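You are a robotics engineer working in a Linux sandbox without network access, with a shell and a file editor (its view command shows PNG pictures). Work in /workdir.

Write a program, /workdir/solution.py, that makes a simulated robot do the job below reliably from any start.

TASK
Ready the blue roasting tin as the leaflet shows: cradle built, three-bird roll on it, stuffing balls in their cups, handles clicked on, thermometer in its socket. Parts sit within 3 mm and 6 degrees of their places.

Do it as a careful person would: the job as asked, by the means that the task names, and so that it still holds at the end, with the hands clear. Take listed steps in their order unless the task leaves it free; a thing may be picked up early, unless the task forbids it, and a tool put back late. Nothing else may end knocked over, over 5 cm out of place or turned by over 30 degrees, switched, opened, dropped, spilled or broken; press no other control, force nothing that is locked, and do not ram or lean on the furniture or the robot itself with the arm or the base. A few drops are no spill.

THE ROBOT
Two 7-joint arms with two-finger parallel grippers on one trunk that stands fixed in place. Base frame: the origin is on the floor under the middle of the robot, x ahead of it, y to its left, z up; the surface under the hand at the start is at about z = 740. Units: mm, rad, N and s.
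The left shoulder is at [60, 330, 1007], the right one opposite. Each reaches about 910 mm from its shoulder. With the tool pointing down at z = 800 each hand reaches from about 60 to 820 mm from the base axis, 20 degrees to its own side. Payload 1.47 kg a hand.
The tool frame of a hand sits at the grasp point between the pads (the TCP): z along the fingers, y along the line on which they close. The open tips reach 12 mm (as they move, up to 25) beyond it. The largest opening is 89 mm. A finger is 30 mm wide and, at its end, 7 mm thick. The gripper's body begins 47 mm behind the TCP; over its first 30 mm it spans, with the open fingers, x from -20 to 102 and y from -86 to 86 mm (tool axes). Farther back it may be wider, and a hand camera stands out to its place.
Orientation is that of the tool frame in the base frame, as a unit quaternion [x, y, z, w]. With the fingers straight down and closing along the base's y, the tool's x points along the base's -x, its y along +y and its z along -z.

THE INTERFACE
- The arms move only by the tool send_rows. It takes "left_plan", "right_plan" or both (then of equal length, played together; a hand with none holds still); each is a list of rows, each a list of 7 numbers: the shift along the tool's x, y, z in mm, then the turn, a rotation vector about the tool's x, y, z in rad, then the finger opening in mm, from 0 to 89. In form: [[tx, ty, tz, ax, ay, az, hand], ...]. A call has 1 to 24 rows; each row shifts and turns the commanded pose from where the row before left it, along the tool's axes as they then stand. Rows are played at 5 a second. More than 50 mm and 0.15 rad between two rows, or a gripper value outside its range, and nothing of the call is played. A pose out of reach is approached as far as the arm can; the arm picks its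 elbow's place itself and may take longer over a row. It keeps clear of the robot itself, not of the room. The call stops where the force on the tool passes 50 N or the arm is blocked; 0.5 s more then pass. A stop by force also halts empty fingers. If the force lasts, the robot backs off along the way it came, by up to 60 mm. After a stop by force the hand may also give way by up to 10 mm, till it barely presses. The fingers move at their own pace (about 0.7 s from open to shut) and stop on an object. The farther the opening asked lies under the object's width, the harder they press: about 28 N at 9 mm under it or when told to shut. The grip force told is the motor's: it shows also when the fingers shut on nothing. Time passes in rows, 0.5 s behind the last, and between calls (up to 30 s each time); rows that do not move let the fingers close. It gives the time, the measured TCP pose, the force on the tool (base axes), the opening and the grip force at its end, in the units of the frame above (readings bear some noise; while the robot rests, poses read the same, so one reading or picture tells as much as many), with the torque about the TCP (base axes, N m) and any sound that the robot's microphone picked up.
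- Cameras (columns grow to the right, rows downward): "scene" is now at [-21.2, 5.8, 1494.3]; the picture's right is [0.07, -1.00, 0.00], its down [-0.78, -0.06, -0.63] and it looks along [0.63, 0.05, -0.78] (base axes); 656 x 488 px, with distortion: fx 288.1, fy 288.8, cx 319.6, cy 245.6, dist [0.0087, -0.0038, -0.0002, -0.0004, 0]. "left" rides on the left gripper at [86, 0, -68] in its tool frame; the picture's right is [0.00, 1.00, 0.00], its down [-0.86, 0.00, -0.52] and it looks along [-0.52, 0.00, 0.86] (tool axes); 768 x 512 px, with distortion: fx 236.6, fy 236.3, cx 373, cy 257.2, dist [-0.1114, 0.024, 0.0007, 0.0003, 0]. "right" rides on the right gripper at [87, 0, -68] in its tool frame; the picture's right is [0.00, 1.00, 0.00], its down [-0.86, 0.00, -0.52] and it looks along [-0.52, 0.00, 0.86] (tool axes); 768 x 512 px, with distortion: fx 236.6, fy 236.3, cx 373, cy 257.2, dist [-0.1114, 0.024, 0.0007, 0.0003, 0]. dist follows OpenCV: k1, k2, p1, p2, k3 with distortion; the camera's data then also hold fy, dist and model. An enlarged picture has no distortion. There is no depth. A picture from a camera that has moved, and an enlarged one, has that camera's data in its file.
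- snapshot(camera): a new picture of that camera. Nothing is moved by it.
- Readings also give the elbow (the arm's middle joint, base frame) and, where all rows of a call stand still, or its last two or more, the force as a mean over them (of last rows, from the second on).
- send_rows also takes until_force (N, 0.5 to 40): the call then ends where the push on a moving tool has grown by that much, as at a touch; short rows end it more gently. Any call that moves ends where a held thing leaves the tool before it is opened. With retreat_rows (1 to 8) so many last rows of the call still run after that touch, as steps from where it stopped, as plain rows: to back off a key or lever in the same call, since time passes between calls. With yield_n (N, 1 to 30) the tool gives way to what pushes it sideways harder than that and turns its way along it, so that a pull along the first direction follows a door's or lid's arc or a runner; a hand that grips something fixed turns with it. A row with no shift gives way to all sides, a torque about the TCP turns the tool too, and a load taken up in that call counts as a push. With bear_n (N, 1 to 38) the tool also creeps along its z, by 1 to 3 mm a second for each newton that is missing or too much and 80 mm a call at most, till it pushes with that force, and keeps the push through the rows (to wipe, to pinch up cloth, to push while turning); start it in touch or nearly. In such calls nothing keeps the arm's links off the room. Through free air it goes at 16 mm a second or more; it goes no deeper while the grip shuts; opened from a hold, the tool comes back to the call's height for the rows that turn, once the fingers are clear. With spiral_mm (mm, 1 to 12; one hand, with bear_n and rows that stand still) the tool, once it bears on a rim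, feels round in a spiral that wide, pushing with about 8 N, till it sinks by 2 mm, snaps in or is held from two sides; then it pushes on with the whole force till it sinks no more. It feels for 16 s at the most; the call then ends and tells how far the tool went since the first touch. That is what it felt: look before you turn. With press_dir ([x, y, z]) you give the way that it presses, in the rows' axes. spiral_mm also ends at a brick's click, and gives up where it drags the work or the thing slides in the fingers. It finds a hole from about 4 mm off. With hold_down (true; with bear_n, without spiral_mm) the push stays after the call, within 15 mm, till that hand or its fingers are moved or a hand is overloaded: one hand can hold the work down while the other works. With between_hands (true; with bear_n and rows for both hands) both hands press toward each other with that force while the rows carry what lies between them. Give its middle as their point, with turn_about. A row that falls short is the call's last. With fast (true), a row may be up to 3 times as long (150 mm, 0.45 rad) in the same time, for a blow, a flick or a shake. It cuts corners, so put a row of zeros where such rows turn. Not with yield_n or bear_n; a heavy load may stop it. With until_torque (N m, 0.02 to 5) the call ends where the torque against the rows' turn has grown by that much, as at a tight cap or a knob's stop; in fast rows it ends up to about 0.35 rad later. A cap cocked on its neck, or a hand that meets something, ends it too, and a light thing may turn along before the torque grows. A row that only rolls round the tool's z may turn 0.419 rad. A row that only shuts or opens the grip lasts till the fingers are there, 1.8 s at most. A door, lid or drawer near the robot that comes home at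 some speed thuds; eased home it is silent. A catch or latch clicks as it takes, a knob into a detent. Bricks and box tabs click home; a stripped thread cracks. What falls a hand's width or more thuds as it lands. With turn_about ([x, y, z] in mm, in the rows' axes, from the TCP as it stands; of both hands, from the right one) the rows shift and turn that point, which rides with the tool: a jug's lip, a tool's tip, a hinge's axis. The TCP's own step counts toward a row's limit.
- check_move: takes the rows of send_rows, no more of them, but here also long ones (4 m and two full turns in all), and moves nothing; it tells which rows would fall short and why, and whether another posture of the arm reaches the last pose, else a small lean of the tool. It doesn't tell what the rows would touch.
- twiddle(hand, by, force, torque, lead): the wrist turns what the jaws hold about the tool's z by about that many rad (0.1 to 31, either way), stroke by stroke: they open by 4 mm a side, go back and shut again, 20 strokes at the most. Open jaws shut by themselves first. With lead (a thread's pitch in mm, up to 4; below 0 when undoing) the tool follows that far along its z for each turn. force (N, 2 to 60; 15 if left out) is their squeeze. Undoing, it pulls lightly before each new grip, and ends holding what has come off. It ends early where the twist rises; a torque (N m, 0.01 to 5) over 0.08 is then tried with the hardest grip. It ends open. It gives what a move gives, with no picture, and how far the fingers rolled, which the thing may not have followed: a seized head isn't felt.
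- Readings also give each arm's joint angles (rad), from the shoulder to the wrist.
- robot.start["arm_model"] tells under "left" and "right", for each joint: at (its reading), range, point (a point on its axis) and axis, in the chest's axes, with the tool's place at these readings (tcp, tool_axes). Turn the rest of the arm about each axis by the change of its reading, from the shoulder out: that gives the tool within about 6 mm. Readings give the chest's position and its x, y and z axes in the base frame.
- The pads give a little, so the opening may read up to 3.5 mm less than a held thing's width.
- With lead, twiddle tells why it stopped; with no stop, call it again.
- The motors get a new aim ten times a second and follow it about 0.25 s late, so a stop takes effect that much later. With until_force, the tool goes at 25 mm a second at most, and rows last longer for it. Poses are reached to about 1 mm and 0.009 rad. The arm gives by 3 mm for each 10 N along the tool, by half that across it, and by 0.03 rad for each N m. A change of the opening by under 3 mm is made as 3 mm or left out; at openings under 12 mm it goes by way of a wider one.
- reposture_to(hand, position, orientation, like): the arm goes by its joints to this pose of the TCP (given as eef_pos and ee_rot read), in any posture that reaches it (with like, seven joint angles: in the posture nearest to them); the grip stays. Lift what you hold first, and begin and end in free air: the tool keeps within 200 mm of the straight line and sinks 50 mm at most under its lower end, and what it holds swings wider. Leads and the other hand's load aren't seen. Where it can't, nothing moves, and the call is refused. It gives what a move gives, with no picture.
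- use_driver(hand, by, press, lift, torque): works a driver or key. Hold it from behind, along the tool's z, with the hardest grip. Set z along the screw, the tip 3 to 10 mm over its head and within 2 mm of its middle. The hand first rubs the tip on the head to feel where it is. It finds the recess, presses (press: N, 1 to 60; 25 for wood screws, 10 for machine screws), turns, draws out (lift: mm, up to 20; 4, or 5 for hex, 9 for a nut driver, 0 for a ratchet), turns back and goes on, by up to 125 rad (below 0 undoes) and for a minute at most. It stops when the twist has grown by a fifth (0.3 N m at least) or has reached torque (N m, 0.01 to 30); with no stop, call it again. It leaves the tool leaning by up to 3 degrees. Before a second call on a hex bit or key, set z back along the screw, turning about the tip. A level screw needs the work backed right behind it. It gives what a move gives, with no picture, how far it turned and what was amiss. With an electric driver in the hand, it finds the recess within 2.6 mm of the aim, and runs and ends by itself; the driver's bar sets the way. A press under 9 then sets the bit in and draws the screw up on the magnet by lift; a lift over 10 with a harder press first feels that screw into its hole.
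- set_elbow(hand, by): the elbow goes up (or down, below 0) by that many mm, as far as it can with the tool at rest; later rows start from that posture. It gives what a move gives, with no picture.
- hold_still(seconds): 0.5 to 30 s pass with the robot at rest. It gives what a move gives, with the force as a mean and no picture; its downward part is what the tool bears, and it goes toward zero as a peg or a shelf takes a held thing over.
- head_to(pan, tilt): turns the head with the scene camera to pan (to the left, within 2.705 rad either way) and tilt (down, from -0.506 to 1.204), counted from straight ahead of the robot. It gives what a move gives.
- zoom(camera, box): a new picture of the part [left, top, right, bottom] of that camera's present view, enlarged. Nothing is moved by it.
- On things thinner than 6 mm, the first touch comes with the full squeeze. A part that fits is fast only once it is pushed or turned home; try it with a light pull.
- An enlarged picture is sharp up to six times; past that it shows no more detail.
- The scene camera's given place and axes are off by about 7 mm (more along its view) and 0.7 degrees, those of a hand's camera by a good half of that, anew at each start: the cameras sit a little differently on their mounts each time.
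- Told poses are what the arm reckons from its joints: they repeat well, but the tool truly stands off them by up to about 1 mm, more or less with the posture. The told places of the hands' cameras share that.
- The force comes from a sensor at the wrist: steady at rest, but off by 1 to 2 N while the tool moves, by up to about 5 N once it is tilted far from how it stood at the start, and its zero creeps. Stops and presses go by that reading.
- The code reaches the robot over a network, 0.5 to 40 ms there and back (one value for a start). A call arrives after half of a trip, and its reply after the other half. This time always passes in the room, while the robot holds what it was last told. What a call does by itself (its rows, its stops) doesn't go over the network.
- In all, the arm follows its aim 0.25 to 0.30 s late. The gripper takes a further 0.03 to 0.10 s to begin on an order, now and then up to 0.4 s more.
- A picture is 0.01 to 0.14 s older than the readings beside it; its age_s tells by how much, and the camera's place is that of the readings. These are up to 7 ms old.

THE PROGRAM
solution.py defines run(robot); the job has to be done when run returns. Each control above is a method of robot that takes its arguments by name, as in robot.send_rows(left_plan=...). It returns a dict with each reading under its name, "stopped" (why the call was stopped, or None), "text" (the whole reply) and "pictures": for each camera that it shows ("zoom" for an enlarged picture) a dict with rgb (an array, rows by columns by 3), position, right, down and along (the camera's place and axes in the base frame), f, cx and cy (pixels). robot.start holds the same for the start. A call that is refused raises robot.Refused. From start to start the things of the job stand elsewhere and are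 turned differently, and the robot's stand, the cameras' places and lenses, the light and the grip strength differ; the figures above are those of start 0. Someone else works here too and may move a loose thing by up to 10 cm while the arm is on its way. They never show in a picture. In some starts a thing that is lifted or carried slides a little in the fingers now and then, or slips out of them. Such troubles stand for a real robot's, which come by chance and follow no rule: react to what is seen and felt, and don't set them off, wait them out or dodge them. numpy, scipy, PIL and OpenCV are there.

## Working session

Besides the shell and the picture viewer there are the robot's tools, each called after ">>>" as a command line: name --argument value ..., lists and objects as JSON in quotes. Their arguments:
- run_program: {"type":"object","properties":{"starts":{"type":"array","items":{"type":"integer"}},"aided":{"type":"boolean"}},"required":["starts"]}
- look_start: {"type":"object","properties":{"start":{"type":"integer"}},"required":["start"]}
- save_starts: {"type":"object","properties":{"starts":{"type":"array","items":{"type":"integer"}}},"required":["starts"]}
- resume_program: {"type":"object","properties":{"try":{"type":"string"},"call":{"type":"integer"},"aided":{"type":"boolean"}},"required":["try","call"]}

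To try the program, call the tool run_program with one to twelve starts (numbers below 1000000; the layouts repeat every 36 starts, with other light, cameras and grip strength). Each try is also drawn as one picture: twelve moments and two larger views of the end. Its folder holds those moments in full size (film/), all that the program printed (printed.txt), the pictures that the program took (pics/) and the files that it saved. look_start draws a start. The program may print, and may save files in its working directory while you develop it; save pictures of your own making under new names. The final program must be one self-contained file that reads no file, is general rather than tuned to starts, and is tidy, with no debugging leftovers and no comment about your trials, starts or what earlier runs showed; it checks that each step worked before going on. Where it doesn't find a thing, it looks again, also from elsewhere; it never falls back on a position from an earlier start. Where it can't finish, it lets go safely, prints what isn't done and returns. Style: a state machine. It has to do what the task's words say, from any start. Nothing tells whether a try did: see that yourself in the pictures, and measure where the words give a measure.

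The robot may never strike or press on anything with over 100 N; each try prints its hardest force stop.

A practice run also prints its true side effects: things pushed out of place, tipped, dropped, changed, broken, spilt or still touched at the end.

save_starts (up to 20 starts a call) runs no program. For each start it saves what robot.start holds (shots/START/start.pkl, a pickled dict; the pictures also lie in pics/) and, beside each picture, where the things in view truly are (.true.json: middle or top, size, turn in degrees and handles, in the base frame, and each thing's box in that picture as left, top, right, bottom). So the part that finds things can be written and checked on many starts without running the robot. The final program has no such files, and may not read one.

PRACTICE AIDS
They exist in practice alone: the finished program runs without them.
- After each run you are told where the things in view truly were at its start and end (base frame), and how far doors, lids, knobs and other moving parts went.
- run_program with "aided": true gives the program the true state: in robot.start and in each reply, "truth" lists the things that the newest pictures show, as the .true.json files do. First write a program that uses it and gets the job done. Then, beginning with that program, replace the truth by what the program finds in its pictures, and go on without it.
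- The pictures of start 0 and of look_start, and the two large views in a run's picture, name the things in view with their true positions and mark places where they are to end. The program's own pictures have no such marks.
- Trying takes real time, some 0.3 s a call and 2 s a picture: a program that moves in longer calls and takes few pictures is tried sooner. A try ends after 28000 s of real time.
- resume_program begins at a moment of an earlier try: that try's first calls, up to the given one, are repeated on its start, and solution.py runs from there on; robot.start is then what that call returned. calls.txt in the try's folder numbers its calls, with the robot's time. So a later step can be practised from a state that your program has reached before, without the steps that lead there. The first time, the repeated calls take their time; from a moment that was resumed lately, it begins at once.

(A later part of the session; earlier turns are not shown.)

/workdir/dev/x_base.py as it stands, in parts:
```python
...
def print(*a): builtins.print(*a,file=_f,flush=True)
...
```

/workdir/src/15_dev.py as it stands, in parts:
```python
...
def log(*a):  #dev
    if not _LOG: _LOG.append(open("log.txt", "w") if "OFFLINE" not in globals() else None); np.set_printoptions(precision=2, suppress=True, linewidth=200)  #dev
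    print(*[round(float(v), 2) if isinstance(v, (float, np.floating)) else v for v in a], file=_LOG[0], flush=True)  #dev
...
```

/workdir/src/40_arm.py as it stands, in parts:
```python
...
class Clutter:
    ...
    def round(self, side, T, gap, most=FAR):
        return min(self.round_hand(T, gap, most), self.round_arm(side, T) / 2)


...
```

View /workdir/runs/027_start15/film.png

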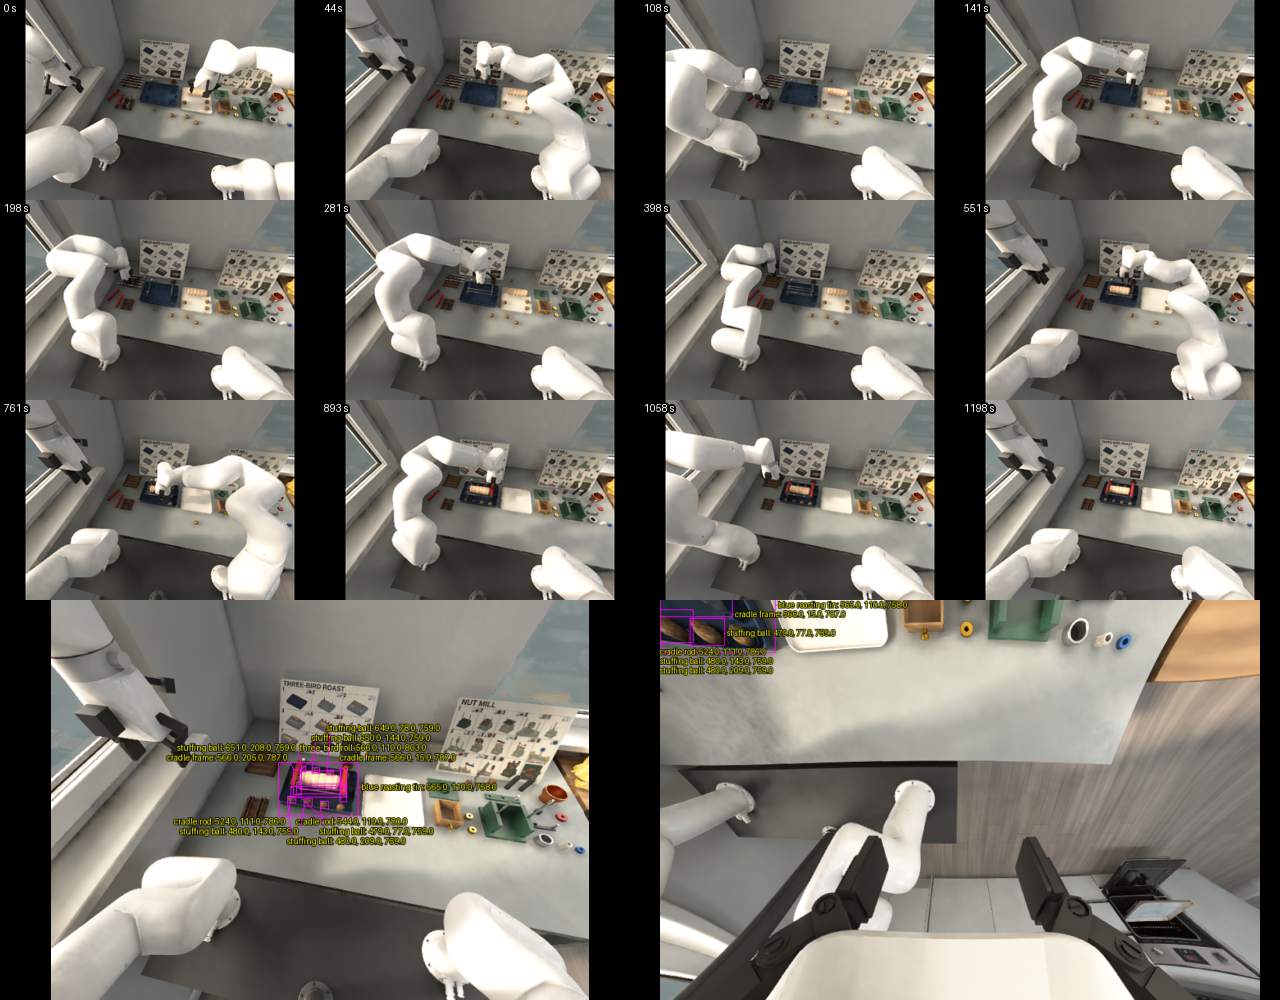

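```bash
cd /workdir; for r in runs/027_start*; do echo "$r" | cut -c6-; grep 'thermometer corners\|found thermometer\|^searching\|strays thermometer' $r/log.txt | head -5 | sed "s/ z [^)]*)//g; s/[(')]//g" | cut -c1-150 | tr '\n' '|'; echo; grep -A12 '^move .* thermometer' $r/log.txt | grep 'fit thermometer' | head -2 | cut -c1-150 | sed 's/moved.*proof//' | tr '\n' ' '; echo; done
```

```text
027_start0
thermometer corners [0.41, 0.3, 0.25, 0.2, 0.24]|  found thermometer 829.7 99.6 759.4 yaw 90.0|searching [835.02 -39.31 740.  ] [19, 20, 21]|strays thermometer [775.4 121.6 752.7 yaw -6.8, 0.37, 774.5 97.3 751.3 yaw -0.9, 0.36, 774.2 -23.5 744.7 yaw -0.9, 0.36, 774.8 -76.1 757.7 yaw 0.2, 0.|searching [587.69 371.15 740.  ] [161, 162, 163]|
  fit thermometer (830.2 96.8 759.9 yaw -91.9 z 0.063 0.997 -0.044)  0.63   fit thermometer (830.3 97.3 759.9 yaw -82.3 z 0.068 0.998 -0.007)  0.62 
027_start1
thermometer corners [0.36, 0.3, 0.18, 0.28, 0.16]|  found thermometer 919.5 -363.6 760.6 yaw -105.0|searching [734.86  59.91 740.  ] [19, 20, 21]|strays thermometer [749.5 12.1 759.4 yaw -109.2, 0.62, 749.5 12.1 759.2 yaw -125.7, 0.61, 577.3 115.9 738.7 yaw 165.5, 0.28, 576.8 -20.6 753.5 yaw -90|
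  fit thermometer (748.9 13.4 759.9 yaw -104.1 z 0.548 0.836 -0.020)  0.55   fit thermometer (749.0 13.5 759.9 yaw -69.6 z 0.550 0.835 -0.005)  0.56 
027_start11
thermometer corners [0.42, 0.35, 0.27, 0.3, 0.26]|  found thermometer 872.1 190.6 759.4 yaw -7.5|searching [839.25  10.04 740.  ] [19, 20, 21]|strays thermometer [868.6 188.0 759.1 yaw -12.7, 0.6, 782.5 -113.4 738.1 yaw 0.5, 0.41, 776.9 120.9 746.0 yaw 0.8, 0.38, 795.0 200.9 755.5 yaw 173.1, |
  fit thermometer (867.6 189.1 758.1 yaw -12.3 z 0.991 -0.120 0.059)  0.67   fit thermometer (867.9 189.1 758.2 yaw -11.3 z 0.990 -0.119 0.081)  0.68 
027_start12
thermometer corners [0.47, 0.33, 0.38, 0.32, 0.3]|  found thermometer 695.1 11.0 759.4 yaw -90.0|searching [730.45 -27.46 740.  ] [19, 20, 21]|strays thermometer [694.0 6.4 760.4 yaw -104.9, 0.7, 675.8 137.8 736.5 yaw 175.9, 0.41, 611.6 -131.8 735.5 yaw -90.0, 0.3, 664.5 -128.0 768.8 yaw 89.9|

027_start15
thermometer corners [0.48, 0.29, 0.29, 0.24, 0.24]|  found thermometer 710.4 210.9 759.4 yaw 90.0|searching [735.27  12.1  740.  ] [19, 20, 21]|strays thermometer [664.1 185.1 743.6 yaw -179.6, 0.39, 701.7 180.2 755.4 yaw -178.7, 0.34, 552.2 -81.5 769.5 yaw 88.3, 0.32, 635.6 -21.9 747.1 yaw -8|searching [664.1  185.07 740.  ] [192, 193, 194]|
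  fit thermometer (610.0 -323.6 823.8 yaw -105.1 z -0.013 -0.127 0.992)  0.06   fit thermometer (610.5 -325.4 826.6 yaw -105.4 z -0.019 -0.281 0.959)  0.09 
027_start16
thermometer corners [0.46, 0.38, 0.33, 0.31, 0.33]|  found thermometer 636.6 41.2 760.7 yaw -75.0|searching [793.21  59.95 740.  ] [19, 20, 21]|strays thermometer [662.9 47.5 758.6 yaw -163.3, 0.53, 824.7 34.5 768.4 yaw 0.3, 0.42, 673.6 92.3 759.9 yaw 90.0, 0.34, 780.6 49.4 779.5 yaw 45.0, 0.2|
  fit thermometer (662.5 48.2 758.7 yaw -163.0 z 0.950 0.310 -0.031)  0.71   fit thermometer (662.4 48.2 758.7 yaw -162.6 z 0.949 0.314 -0.041)  0.71 
027_start17
thermometer corners [0.25, 0.24, 0.27, 0.25, 0.2]|searching [734.3   59.97 740.  ] [19, 20, 21]|strays thermometer [734.3 60.4 808.5 yaw 82.5, 0.63, 734.3 60.4 808.5 yaw 135.0, 0.62, 734.3 60.4 808.5 yaw -172.5, 0.62, 734.3 60.4 808.5 yaw 97.5, 0|
  fit thermometer (735.0 59.9 808.4 yaw 82.6 z 0.046 0.028 0.999)  0.71   fit thermometer (735.3 59.8 809.0 yaw 82.5 z -0.013 0.024 1.000)  0.72 
027_start2
thermometer corners [0.27, 0.28, 0.26, 0.29, 0.26]|  found thermometer 781.0 314.2 761.0 yaw -60.0|searching [735.17 -40.18 740.  ] [19, 20, 21]|strays thermometer [707.4 -6.6 759.1 yaw -6.7, 0.63, 677.6 135.1 737.6 yaw 175.5, 0.49, 677.6 135.7 737.7 yaw 179.7, 0.49, 683.9 -161.5 747.3 yaw 179.|
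  fit thermometer (706.6 -6.2 760.4 yaw -6.7 z -0.994 0.104 -0.028)  0.62   fit thermometer (706.6 -6.1 760.4 yaw -6.7 z -0.994 0.104 -0.028)  0.62 
027_start5
thermometer corners [0.49, 0.37, 0.4, 0.14, 0.28]|  found thermometer 742.7 129.0 759.4 yaw -7.5|searching [734.41 -39.72 740.  ] [19, 20, 21]|strays thermometer [671.9 138.1 758.7 yaw -164.0, 0.55, 669.2 127.2 760.6 yaw 7.2, 0.41, 635.7 -172.8 772.5 yaw -84.8, 0.34, 653.4 70.4 737.8 yaw 171.|searching [485.99 404.81 740.  ] [154, 155, 156]|
  fit thermometer (743.4 129.7 759.5 yaw 175.3 z 0.998 -0.055 -0.025)  0.56   fit thermometer (743.2 129.7 759.5 yaw 175.8 z 0.998 -0.052 -0.039)  0.57 
027_start6
thermometer corners [0.23, 0.16, 0.24, 0.31, 0.2]|  found thermometer 508.6 -283.5 760.4 yaw -105.0|searching [784.89   9.41 740.  ] [19, 20, 21]|strays thermometer [753.5 -113.1 741.1 yaw 175.2, 0.47, 753.4 -116.9 737.8 yaw 166.7, 0.44, 721.7 -3.1 758.9 yaw 179.6, 0.39, 764.8 -186.7 748.4 yaw 1|thermometer corners [0.33, 0.3, 0.2, 0.22, 0.2]|
  fit thermometer (794.1 206.1 760.6 yaw 37.6 z 0.746 0.609 0.272)  0.55   fit thermometer (794.2 206.3 760.5 yaw 37.6 z 0.752 0.598 0.275)  0.61 
027_start8
thermometer corners [0.31, 0.25, 0.3, 0.18, 0.21]|  found thermometer 597.1 497.2 760.6 yaw 112.5|searching [785.   -39.61 740.  ] [19, 20, 21]|strays thermometer [784.4 -39.7 808.9 yaw -52.5, 0.6, 784.4 -39.7 808.9 yaw 150.0, 0.6, 784.4 -39.7 809.0 yaw 30.0, 0.6, 784.4 -39.7 808.9 yaw -97.5, |
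  fit thermometer (784.1 -39.7 807.9 yaw -52.5 z 0.025 0.005 1.000)  0.81 
027_start9
thermometer corners [0.54, 0.26, 0.25, 0.25, 0.28]|  found thermometer 836.8 -187.7 759.4 yaw 112.5|searching [786.43 -39.61 740.  ] [19, 20, 21]|strays thermometer [835.2 -187.0 760.4 yaw -73.3, 0.56, 725.9 -213.0 745.0 yaw 175.3, 0.32, 740.7 -196.2 736.5 yaw -179.9, 0.31, 728.7 -205.4 754.4 ya|searching [501.04 228.11 740.  ] [187, 188, 189]|
```

```bash
cd /workdir; python3 - <<'EOF'
import re,glob,numpy as np,collections
D=collections.defaultdict(list)
for f in sorted(glob.glob('/workdir/runs/02[67]_start*/log.txt')):
    st=None; first=True
    for l in open(f):
        if l.startswith('=='): st=l.split()[1]; first=True
        m=re.match(r'  fit (\w+) \((\S+) (\S+) (\S+) .*proof (\S+)',l)
        if m and m[1]!='tin' and first and st in('AIM','CHECK'):
            first=False; k=m[1]
            if k=='rod' and st=='AIM': k+=' table' if float(m[4])<750 else ' rack'
            D[st,k].append(float(m[5]))
for k in sorted(D): print(k,len(D[k]),np.round(np.percentile(D[k],[0,5,10,25,50,100]),2))
EOF
grep -n "SETBACK\|^move\|^== DRAG\|fit handle\|found handle\|stopped in" runs/027_start12/log.txt | sed 's/ q \[[^]]*\]//' | awk -F: '$1>1560' | cut -c1-210 | head -70
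```

```text
('AIM', 'ball') 141 [0.98 1.   1.   1.   1.   1.  ]
('AIM', 'frame') 67 [0.04 0.38 0.62 0.65 0.68 0.78]
('AIM', 'handle') 79 [0.11 0.82 0.83 0.86 0.9  0.95]
('AIM', 'rod rack') 108 [0.11 0.56 0.6  0.63 0.66 0.84]
('AIM', 'rod table') 10 [0.55 0.6  0.66 0.68 0.7  0.73]
('AIM', 'roll') 17 [0.58 0.6  0.6  0.63 0.69 0.75]
('AIM', 'thermometer') 23 [0.06 0.3  0.39 0.59 0.68 0.88]
('CHECK', 'ball') 134 [0.98 1.   1.   1.   1.   1.  ]
('CHECK', 'frame') 39 [0.56 0.59 0.6  0.62 0.64 0.71]
('CHECK', 'handle') 26 [0.64 0.66 0.68 0.71 0.74 0.82]
('CHECK', 'rod') 87 [0.62 0.69 0.7  0.72 0.75 0.84]
('CHECK', 'roll') 17 [0.54 0.6  0.61 0.61 0.64 0.74]
('CHECK', 'thermometer') 13 [0.72 0.72 0.72 0.76 0.83 0.94]
1577:  fit handle (564.4 -33.9 877.6 yaw 179.6 z -0.003 -0.003 1.000) moved [ 0.71 -0.    0.33 -0.   -0.25  0.  ] proof 0.78
1579:  fit handle (564.4 -33.9 877.7 yaw 179.6 z -0.003 -0.003 1.000) moved [ 0.74  0.    0.34  0.   -0.26 -0.  ] proof 0.78
1590:    l t 915.4 [555.24 -34.99 853.25] e [-1.63 -0.52 -4.13 -0.19 -0.09 -0.14] F [-0.9  0.3  1.1] M [ 0.   -0.09  0.  ] gap 18.0 24.2 stopped in row 9 (left hand): the force on the tool changed by as much as
1620:  fit handle (564.7 -34.8 826.7 yaw -0.3 z 0.000 0.000 1.000) moved [ 0.11 -0.87  0.    0.    0.   -0.12] proof 0.79
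1621:  fit handle (563.9 -34.6 827.6 yaw -0.4 z 0.004 -0.007 1.000) moved [-0.68 -0.64  0.86  0.39  0.24 -0.21] proof 0.78
1625:move left handle (327.9 473.9 773.8 yaw -75.9 z -0.163 0.649 -0.743) -> (336.5 440.0 773.8 yaw -75.9 z -0.163 0.649 -0.743) False
1633:  fit handle (379.7 477.2 749.0 yaw 13.7 z 0.005 -0.006 1.000) moved [ 3.    5.79  1.52  0.4   0.18 -0.42] proof 0.87
1634:  fit handle (379.7 476.8 749.2 yaw 14.0 z 0.008 -0.010 1.000) moved [ 2.88  5.44  1.69  0.67  0.29 -0.16] proof 0.87
1637:SETBACK the handle can't be brought to its place
1652:    l t 959.3 [ 311.53  362.85 1029.99] e [ -5.91  -2.84  -1.39   1.06  -0.54 -11.33] F [-0.6  0.5  0.4] M [-0.09 -0.1  -0.04] gap 88.8 0.1 stopped in row 24 (left hand): the arm was blocked (forearm on so
1653:SETBACK the arm was stopped on its way
1670:  found handle (378.4 470.9 747.5 yaw 14.1 z 0.000 0.000 1.000)
1673:move left handle (328.1 474.0 773.8 yaw -75.9 z -0.163 0.649 -0.743) -> (336.6 440.1 773.8 yaw -75.9 z -0.163 0.649 -0.743) False
1682:  fit handle (379.7 477.0 748.9 yaw 13.8 z 0.005 -0.005 1.000) moved [ 2.76  5.62  1.36  0.36  0.23 -0.27] proof 0.85
1683:  fit handle (379.6 476.4 749.1 yaw 14.2 z 0.009 -0.008 1.000) moved [2.5  5.04 1.62 0.55 0.37 0.06] proof 0.84
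1684:== DRAG
1688:  fit handle (379.5 477.7 748.9 yaw 13.7 z 0.005 -0.005 1.000) moved [-0.04  0.71  0.   -0.    0.   -0.14] proof 0.83
1692:    l t 982.2 [333.46 463.44 775.41] e [-13.26   0.26  11.83   0.09  -0.1    0.19] F [-1.8  2.8  0.3] M [-0.34 -0.25 -0.12] gap 4.0 0.1 stopped in row 6 (left hand): the force on the tool changed by as muc
1709:  found handle (381.8 459.1 747.5 yaw 23.3 z 0.000 0.000 1.000)
1712:move left handle (394.1 481.0 773.8 yaw -66.7 z -0.265 0.614 -0.743) -> (407.9 448.9 773.8 yaw -66.7 z -0.265 0.614 -0.743) False
1721:  fit handle (383.6 465.6 748.8 yaw 23.0 z 0.006 -0.004 1.000) moved [ 4.28  5.28  1.26  0.34  0.2  -0.36] proof 0.88
1722:  fit handle (383.7 465.6 748.8 yaw 23.1 z 0.009 -0.008 1.000) moved [ 4.32  5.21  1.3   0.64  0.27 -0.2 ] proof 0.88
1723:== DRAG
1729:  fit handle (382.7 466.6 748.8 yaw 22.2 z 0.006 -0.004 1.000) moved [-0.4   1.23  0.    0.    0.   -0.76] proof 0.86
1750:  found handle (396.0 433.0 747.5 yaw 39.4 z 0.000 0.000 1.000)
1753:move left handle (384.7 446.7 771.0 yaw 129.4 z -0.425 0.517 -0.743) -> (441.9 377.2 771.0 yaw 129.4 z -0.425 0.517 -0.743) False
1762:  fit handle (398.4 439.3 748.4 yaw 39.0 z 0.002 -0.002 1.000) moved [ 5.81  3.36  0.88  0.15  0.05 -0.39] proof 0.94
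1763:  fit handle (398.4 439.3 748.4 yaw 39.0 z 0.004 -0.002 1.000) moved [ 5.82  3.36  0.95  0.25  0.12 -0.39] proof 0.94
1764:== DRAG
1772:  fit handle (397.5 442.0 748.4 yaw 39.9 z 0.002 -0.002 1.000) moved [ 1.02  2.66  0.    0.   -0.    0.88] proof 0.78
1776:    l t 1044.2 [392.87 445.84 772.61] e [-15.96   0.14  13.45   0.06   0.06  -0.13] F [-0.8  2.2 -0.2] M [-0.23 -0.1   0.07] gap 60.0 0.0 stopped in row 4 (left hand): the force on the tool changed by as m
1793:  found handle (402.9 424.7 747.5 yaw 39.4 z 0.000 0.000 1.000)
1796:move left handle (391.7 438.4 771.0 yaw 129.4 z -0.424 0.517 -0.743) -> (448.7 368.8 771.0 yaw 129.4 z -0.424 0.517 -0.743) False
1805:  fit handle (405.0 430.6 748.2 yaw 39.0 z 0.001 0.001 1.000) moved [ 5.33  3.26  0.73  0.    0.1  -0.39] proof 0.94
1806:  fit handle (405.0 430.6 748.3 yaw 39.0 z 0.003 0.002 1.000) moved [ 5.34  3.26  0.79  0.01  0.21 -0.38] proof 0.94
1807:== DRAG
1811:  fit handle (405.0 430.7 748.2 yaw 38.9 z 0.001 0.001 1.000) moved [ 0.1   0.08 -0.    0.   -0.   -0.08] proof 0.87
1815:    l t 1070.5 [403.81 432.25 772.92] e [55.96  0.08 48.82  0.3  -0.23 -0.12] F [-0.7  2.1 -0.4] M [-0.22 -0.07  0.08] gap 60.0 0.0 stopped in row 6 (left hand): the force on the tool changed by as much as
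1834:  found handle (413.7 412.0 747.5 yaw 38.5 z 0.000 0.000 1.000)
1837:move left handle (401.9 426.8 771.2 yaw 128.5 z -0.357 0.449 -0.819) -> (448.6 368.2 771.2 yaw 128.5 z -0.357 0.449 -0.819) False
1846:  fit handle (415.6 417.7 748.4 yaw 38.1 z -0.003 0.009 1.000) moved [ 5.05  3.32  0.95 -0.52  0.19 -0.43] proof 0.94
1847:  fit handle (415.6 417.8 748.6 yaw 38.1 z -0.001 0.016 1.000) moved [ 5.12  3.31  1.09 -0.77  0.53 -0.44] proof 0.94
1848:== DRAG
1852:  fit handle (416.0 417.4 748.4 yaw 38.1 z -0.003 0.009 1.000) moved [ 0.16 -0.49  0.   -0.   -0.   -0.  ] proof 0.86
1856:    l t 1100.8 [414.5  418.74 772.52] e [43.84 -0.31 38.71 -0.02  0.01 -0.1 ] F [-0.9  2.1 -0.1] M [-0.23 -0.11  0.07] gap 60.0 0.1 stopped in row 6 (left hand): the force on the tool changed by as much as
1873:  found handle (426.1 396.6 747.5 yaw 39.3 z 0.000 0.000 1.000)
1876:move right handle (440.4 408.3 790.9 yaw -140.7 z 0.444 0.363 -0.819) -> (324.0 149.2 790.9 yaw -30.0 z -0.497 0.287 -0.819) False
1887:  fit handle (427.0 401.9 748.2 yaw 39.2 z 0.004 0.000 1.000) moved [ 4.05  3.53  0.73  0.12  0.18 -0.08] proof 0.82
1888:  fit handle (427.0 401.9 748.2 yaw 39.2 z 0.006 -0.002 1.000) moved [ 4.03  3.54  0.74  0.28  0.2  -0.08] proof 0.82
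1891:move left handle (413.7 418.4 771.5 yaw -50.9 z -0.270 0.327 -0.905) -> (451.6 371.9 771.4 yaw -50.9 z -0.270 0.327 -0.905) False
1905:  fit handle (427.7 402.0 748.8 yaw 39.0 z 0.001 0.004 1.000) moved [ 0.52 -0.35  0.62 -0.26 -0.01 -0.22] proof 0.92
1906:  fit handle (427.7 402.0 748.9 yaw 39.0 z -0.002 0.008 1.000) moved [ 0.52 -0.38  0.64 -0.54  0.   -0.19] proof 0.92
1907:== DRAG
1911:  fit handle (427.8 401.9 748.8 yaw 39.0 z 0.001 0.004 1.000) moved [ 0.   -0.15  0.    0.    0.    0.06] proof 0.9
1915:    l t 1150.0 [441.73 385.41 772.95] e [-15.73  -0.45   6.42  -0.01  -0.26   0.16] F [-0.4  1.4 -0.3] M [-0.18 -0.07  0.03] gap 60.0 0.0 stopped in row 11 (left hand): the force on the tool changed by as 
1932:  found handle (453.7 362.9 747.5 yaw 38.1 z 0.000 0.000 1.000)
1935:SETBACK shifting the handle doesn't bring it within reach
1951:SETBACK shifting the handle doesn't bring it within reach
1967:SETBACK shifting the handle doesn't bring it within reach
1983:SETBACK shifting the handle doesn't bring it within reach
```

```bash
cd /workdir; ls; wc -l src/*; ls runs; ls dev
```

```text
build.py
dev
m1.png
m2.png
mont.py
pics
runs
shots
solution.py
src
start0
    82 src/10_geom.py
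    47 src/15_dev.py
   128 src/20_shape.py
   128 src/25_parts.py
   159 src/27_kinds.py
   210 src/30_picture.py
   205 src/35_find.py
   148 src/40_arm.py
   181 src/50_hand.py
   244 src/60_world.py
   238 src/70_plan.py
   537 src/80_job.py
  2307 total
002_start0
003_start2
004_start2
005_start2
006_start2
007_start13
008_start0
008_start1
008_start10
008_start3
008_start4
008_start5
008_start6
008_start7
008_start8
008_start9
009_start0
010_start0
011_start0
012_start0
013_start0
014_start0
015_start0
016_start0
017_start0
018_start0
019_start0
020_start0
021_start0
022_start0
023_start1
023_start3
023_start5
024_start0
024_start1
024_start10
024_start11
024_start12
024_start13
024_start2
024_start4
024_start6
024_start7
024_start8
024_start9
025_start7
026_start0
026_start10
026_start11
026_start12
026_start13
026_start14
026_start15
026_start2
026_start3
026_start4
026_start5
026_start7
027_start0
027_start1
027_start11
027_start12
027_start15
027_start16
027_start17
027_start2
027_start5
027_start6
027_start8
027_start9
camoff.py
cams.pkl
cat.py
ed.py
errs.py
errs2.py
fingfit.py
fit_frame.py
fit_rest.py
fit_tin.py
fit_tin2.py
fit_tin3.py
fits.py
fk.py
grasps.py
lg.py
mkresume.py
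mkworld.py
mount13L.npy
mount13R.npy
mount2L.npy
parfit.py
plantest.py
plantest2.py
sheet.py
srch.py
swivel.py
tinset.pkl
tinset.py
u.py
v.py
world0.pkl
world1.pkl
world10.pkl
world3.pkl
world4.pkl
world5.pkl
world6.pkl
world7.pkl
world8.pkl
world9.pkl
x_base.py
x_drop.py
x_fing.py
x_fix.py
x_handle.py
x_resume.py
x_roll.py
x_survey.py
```

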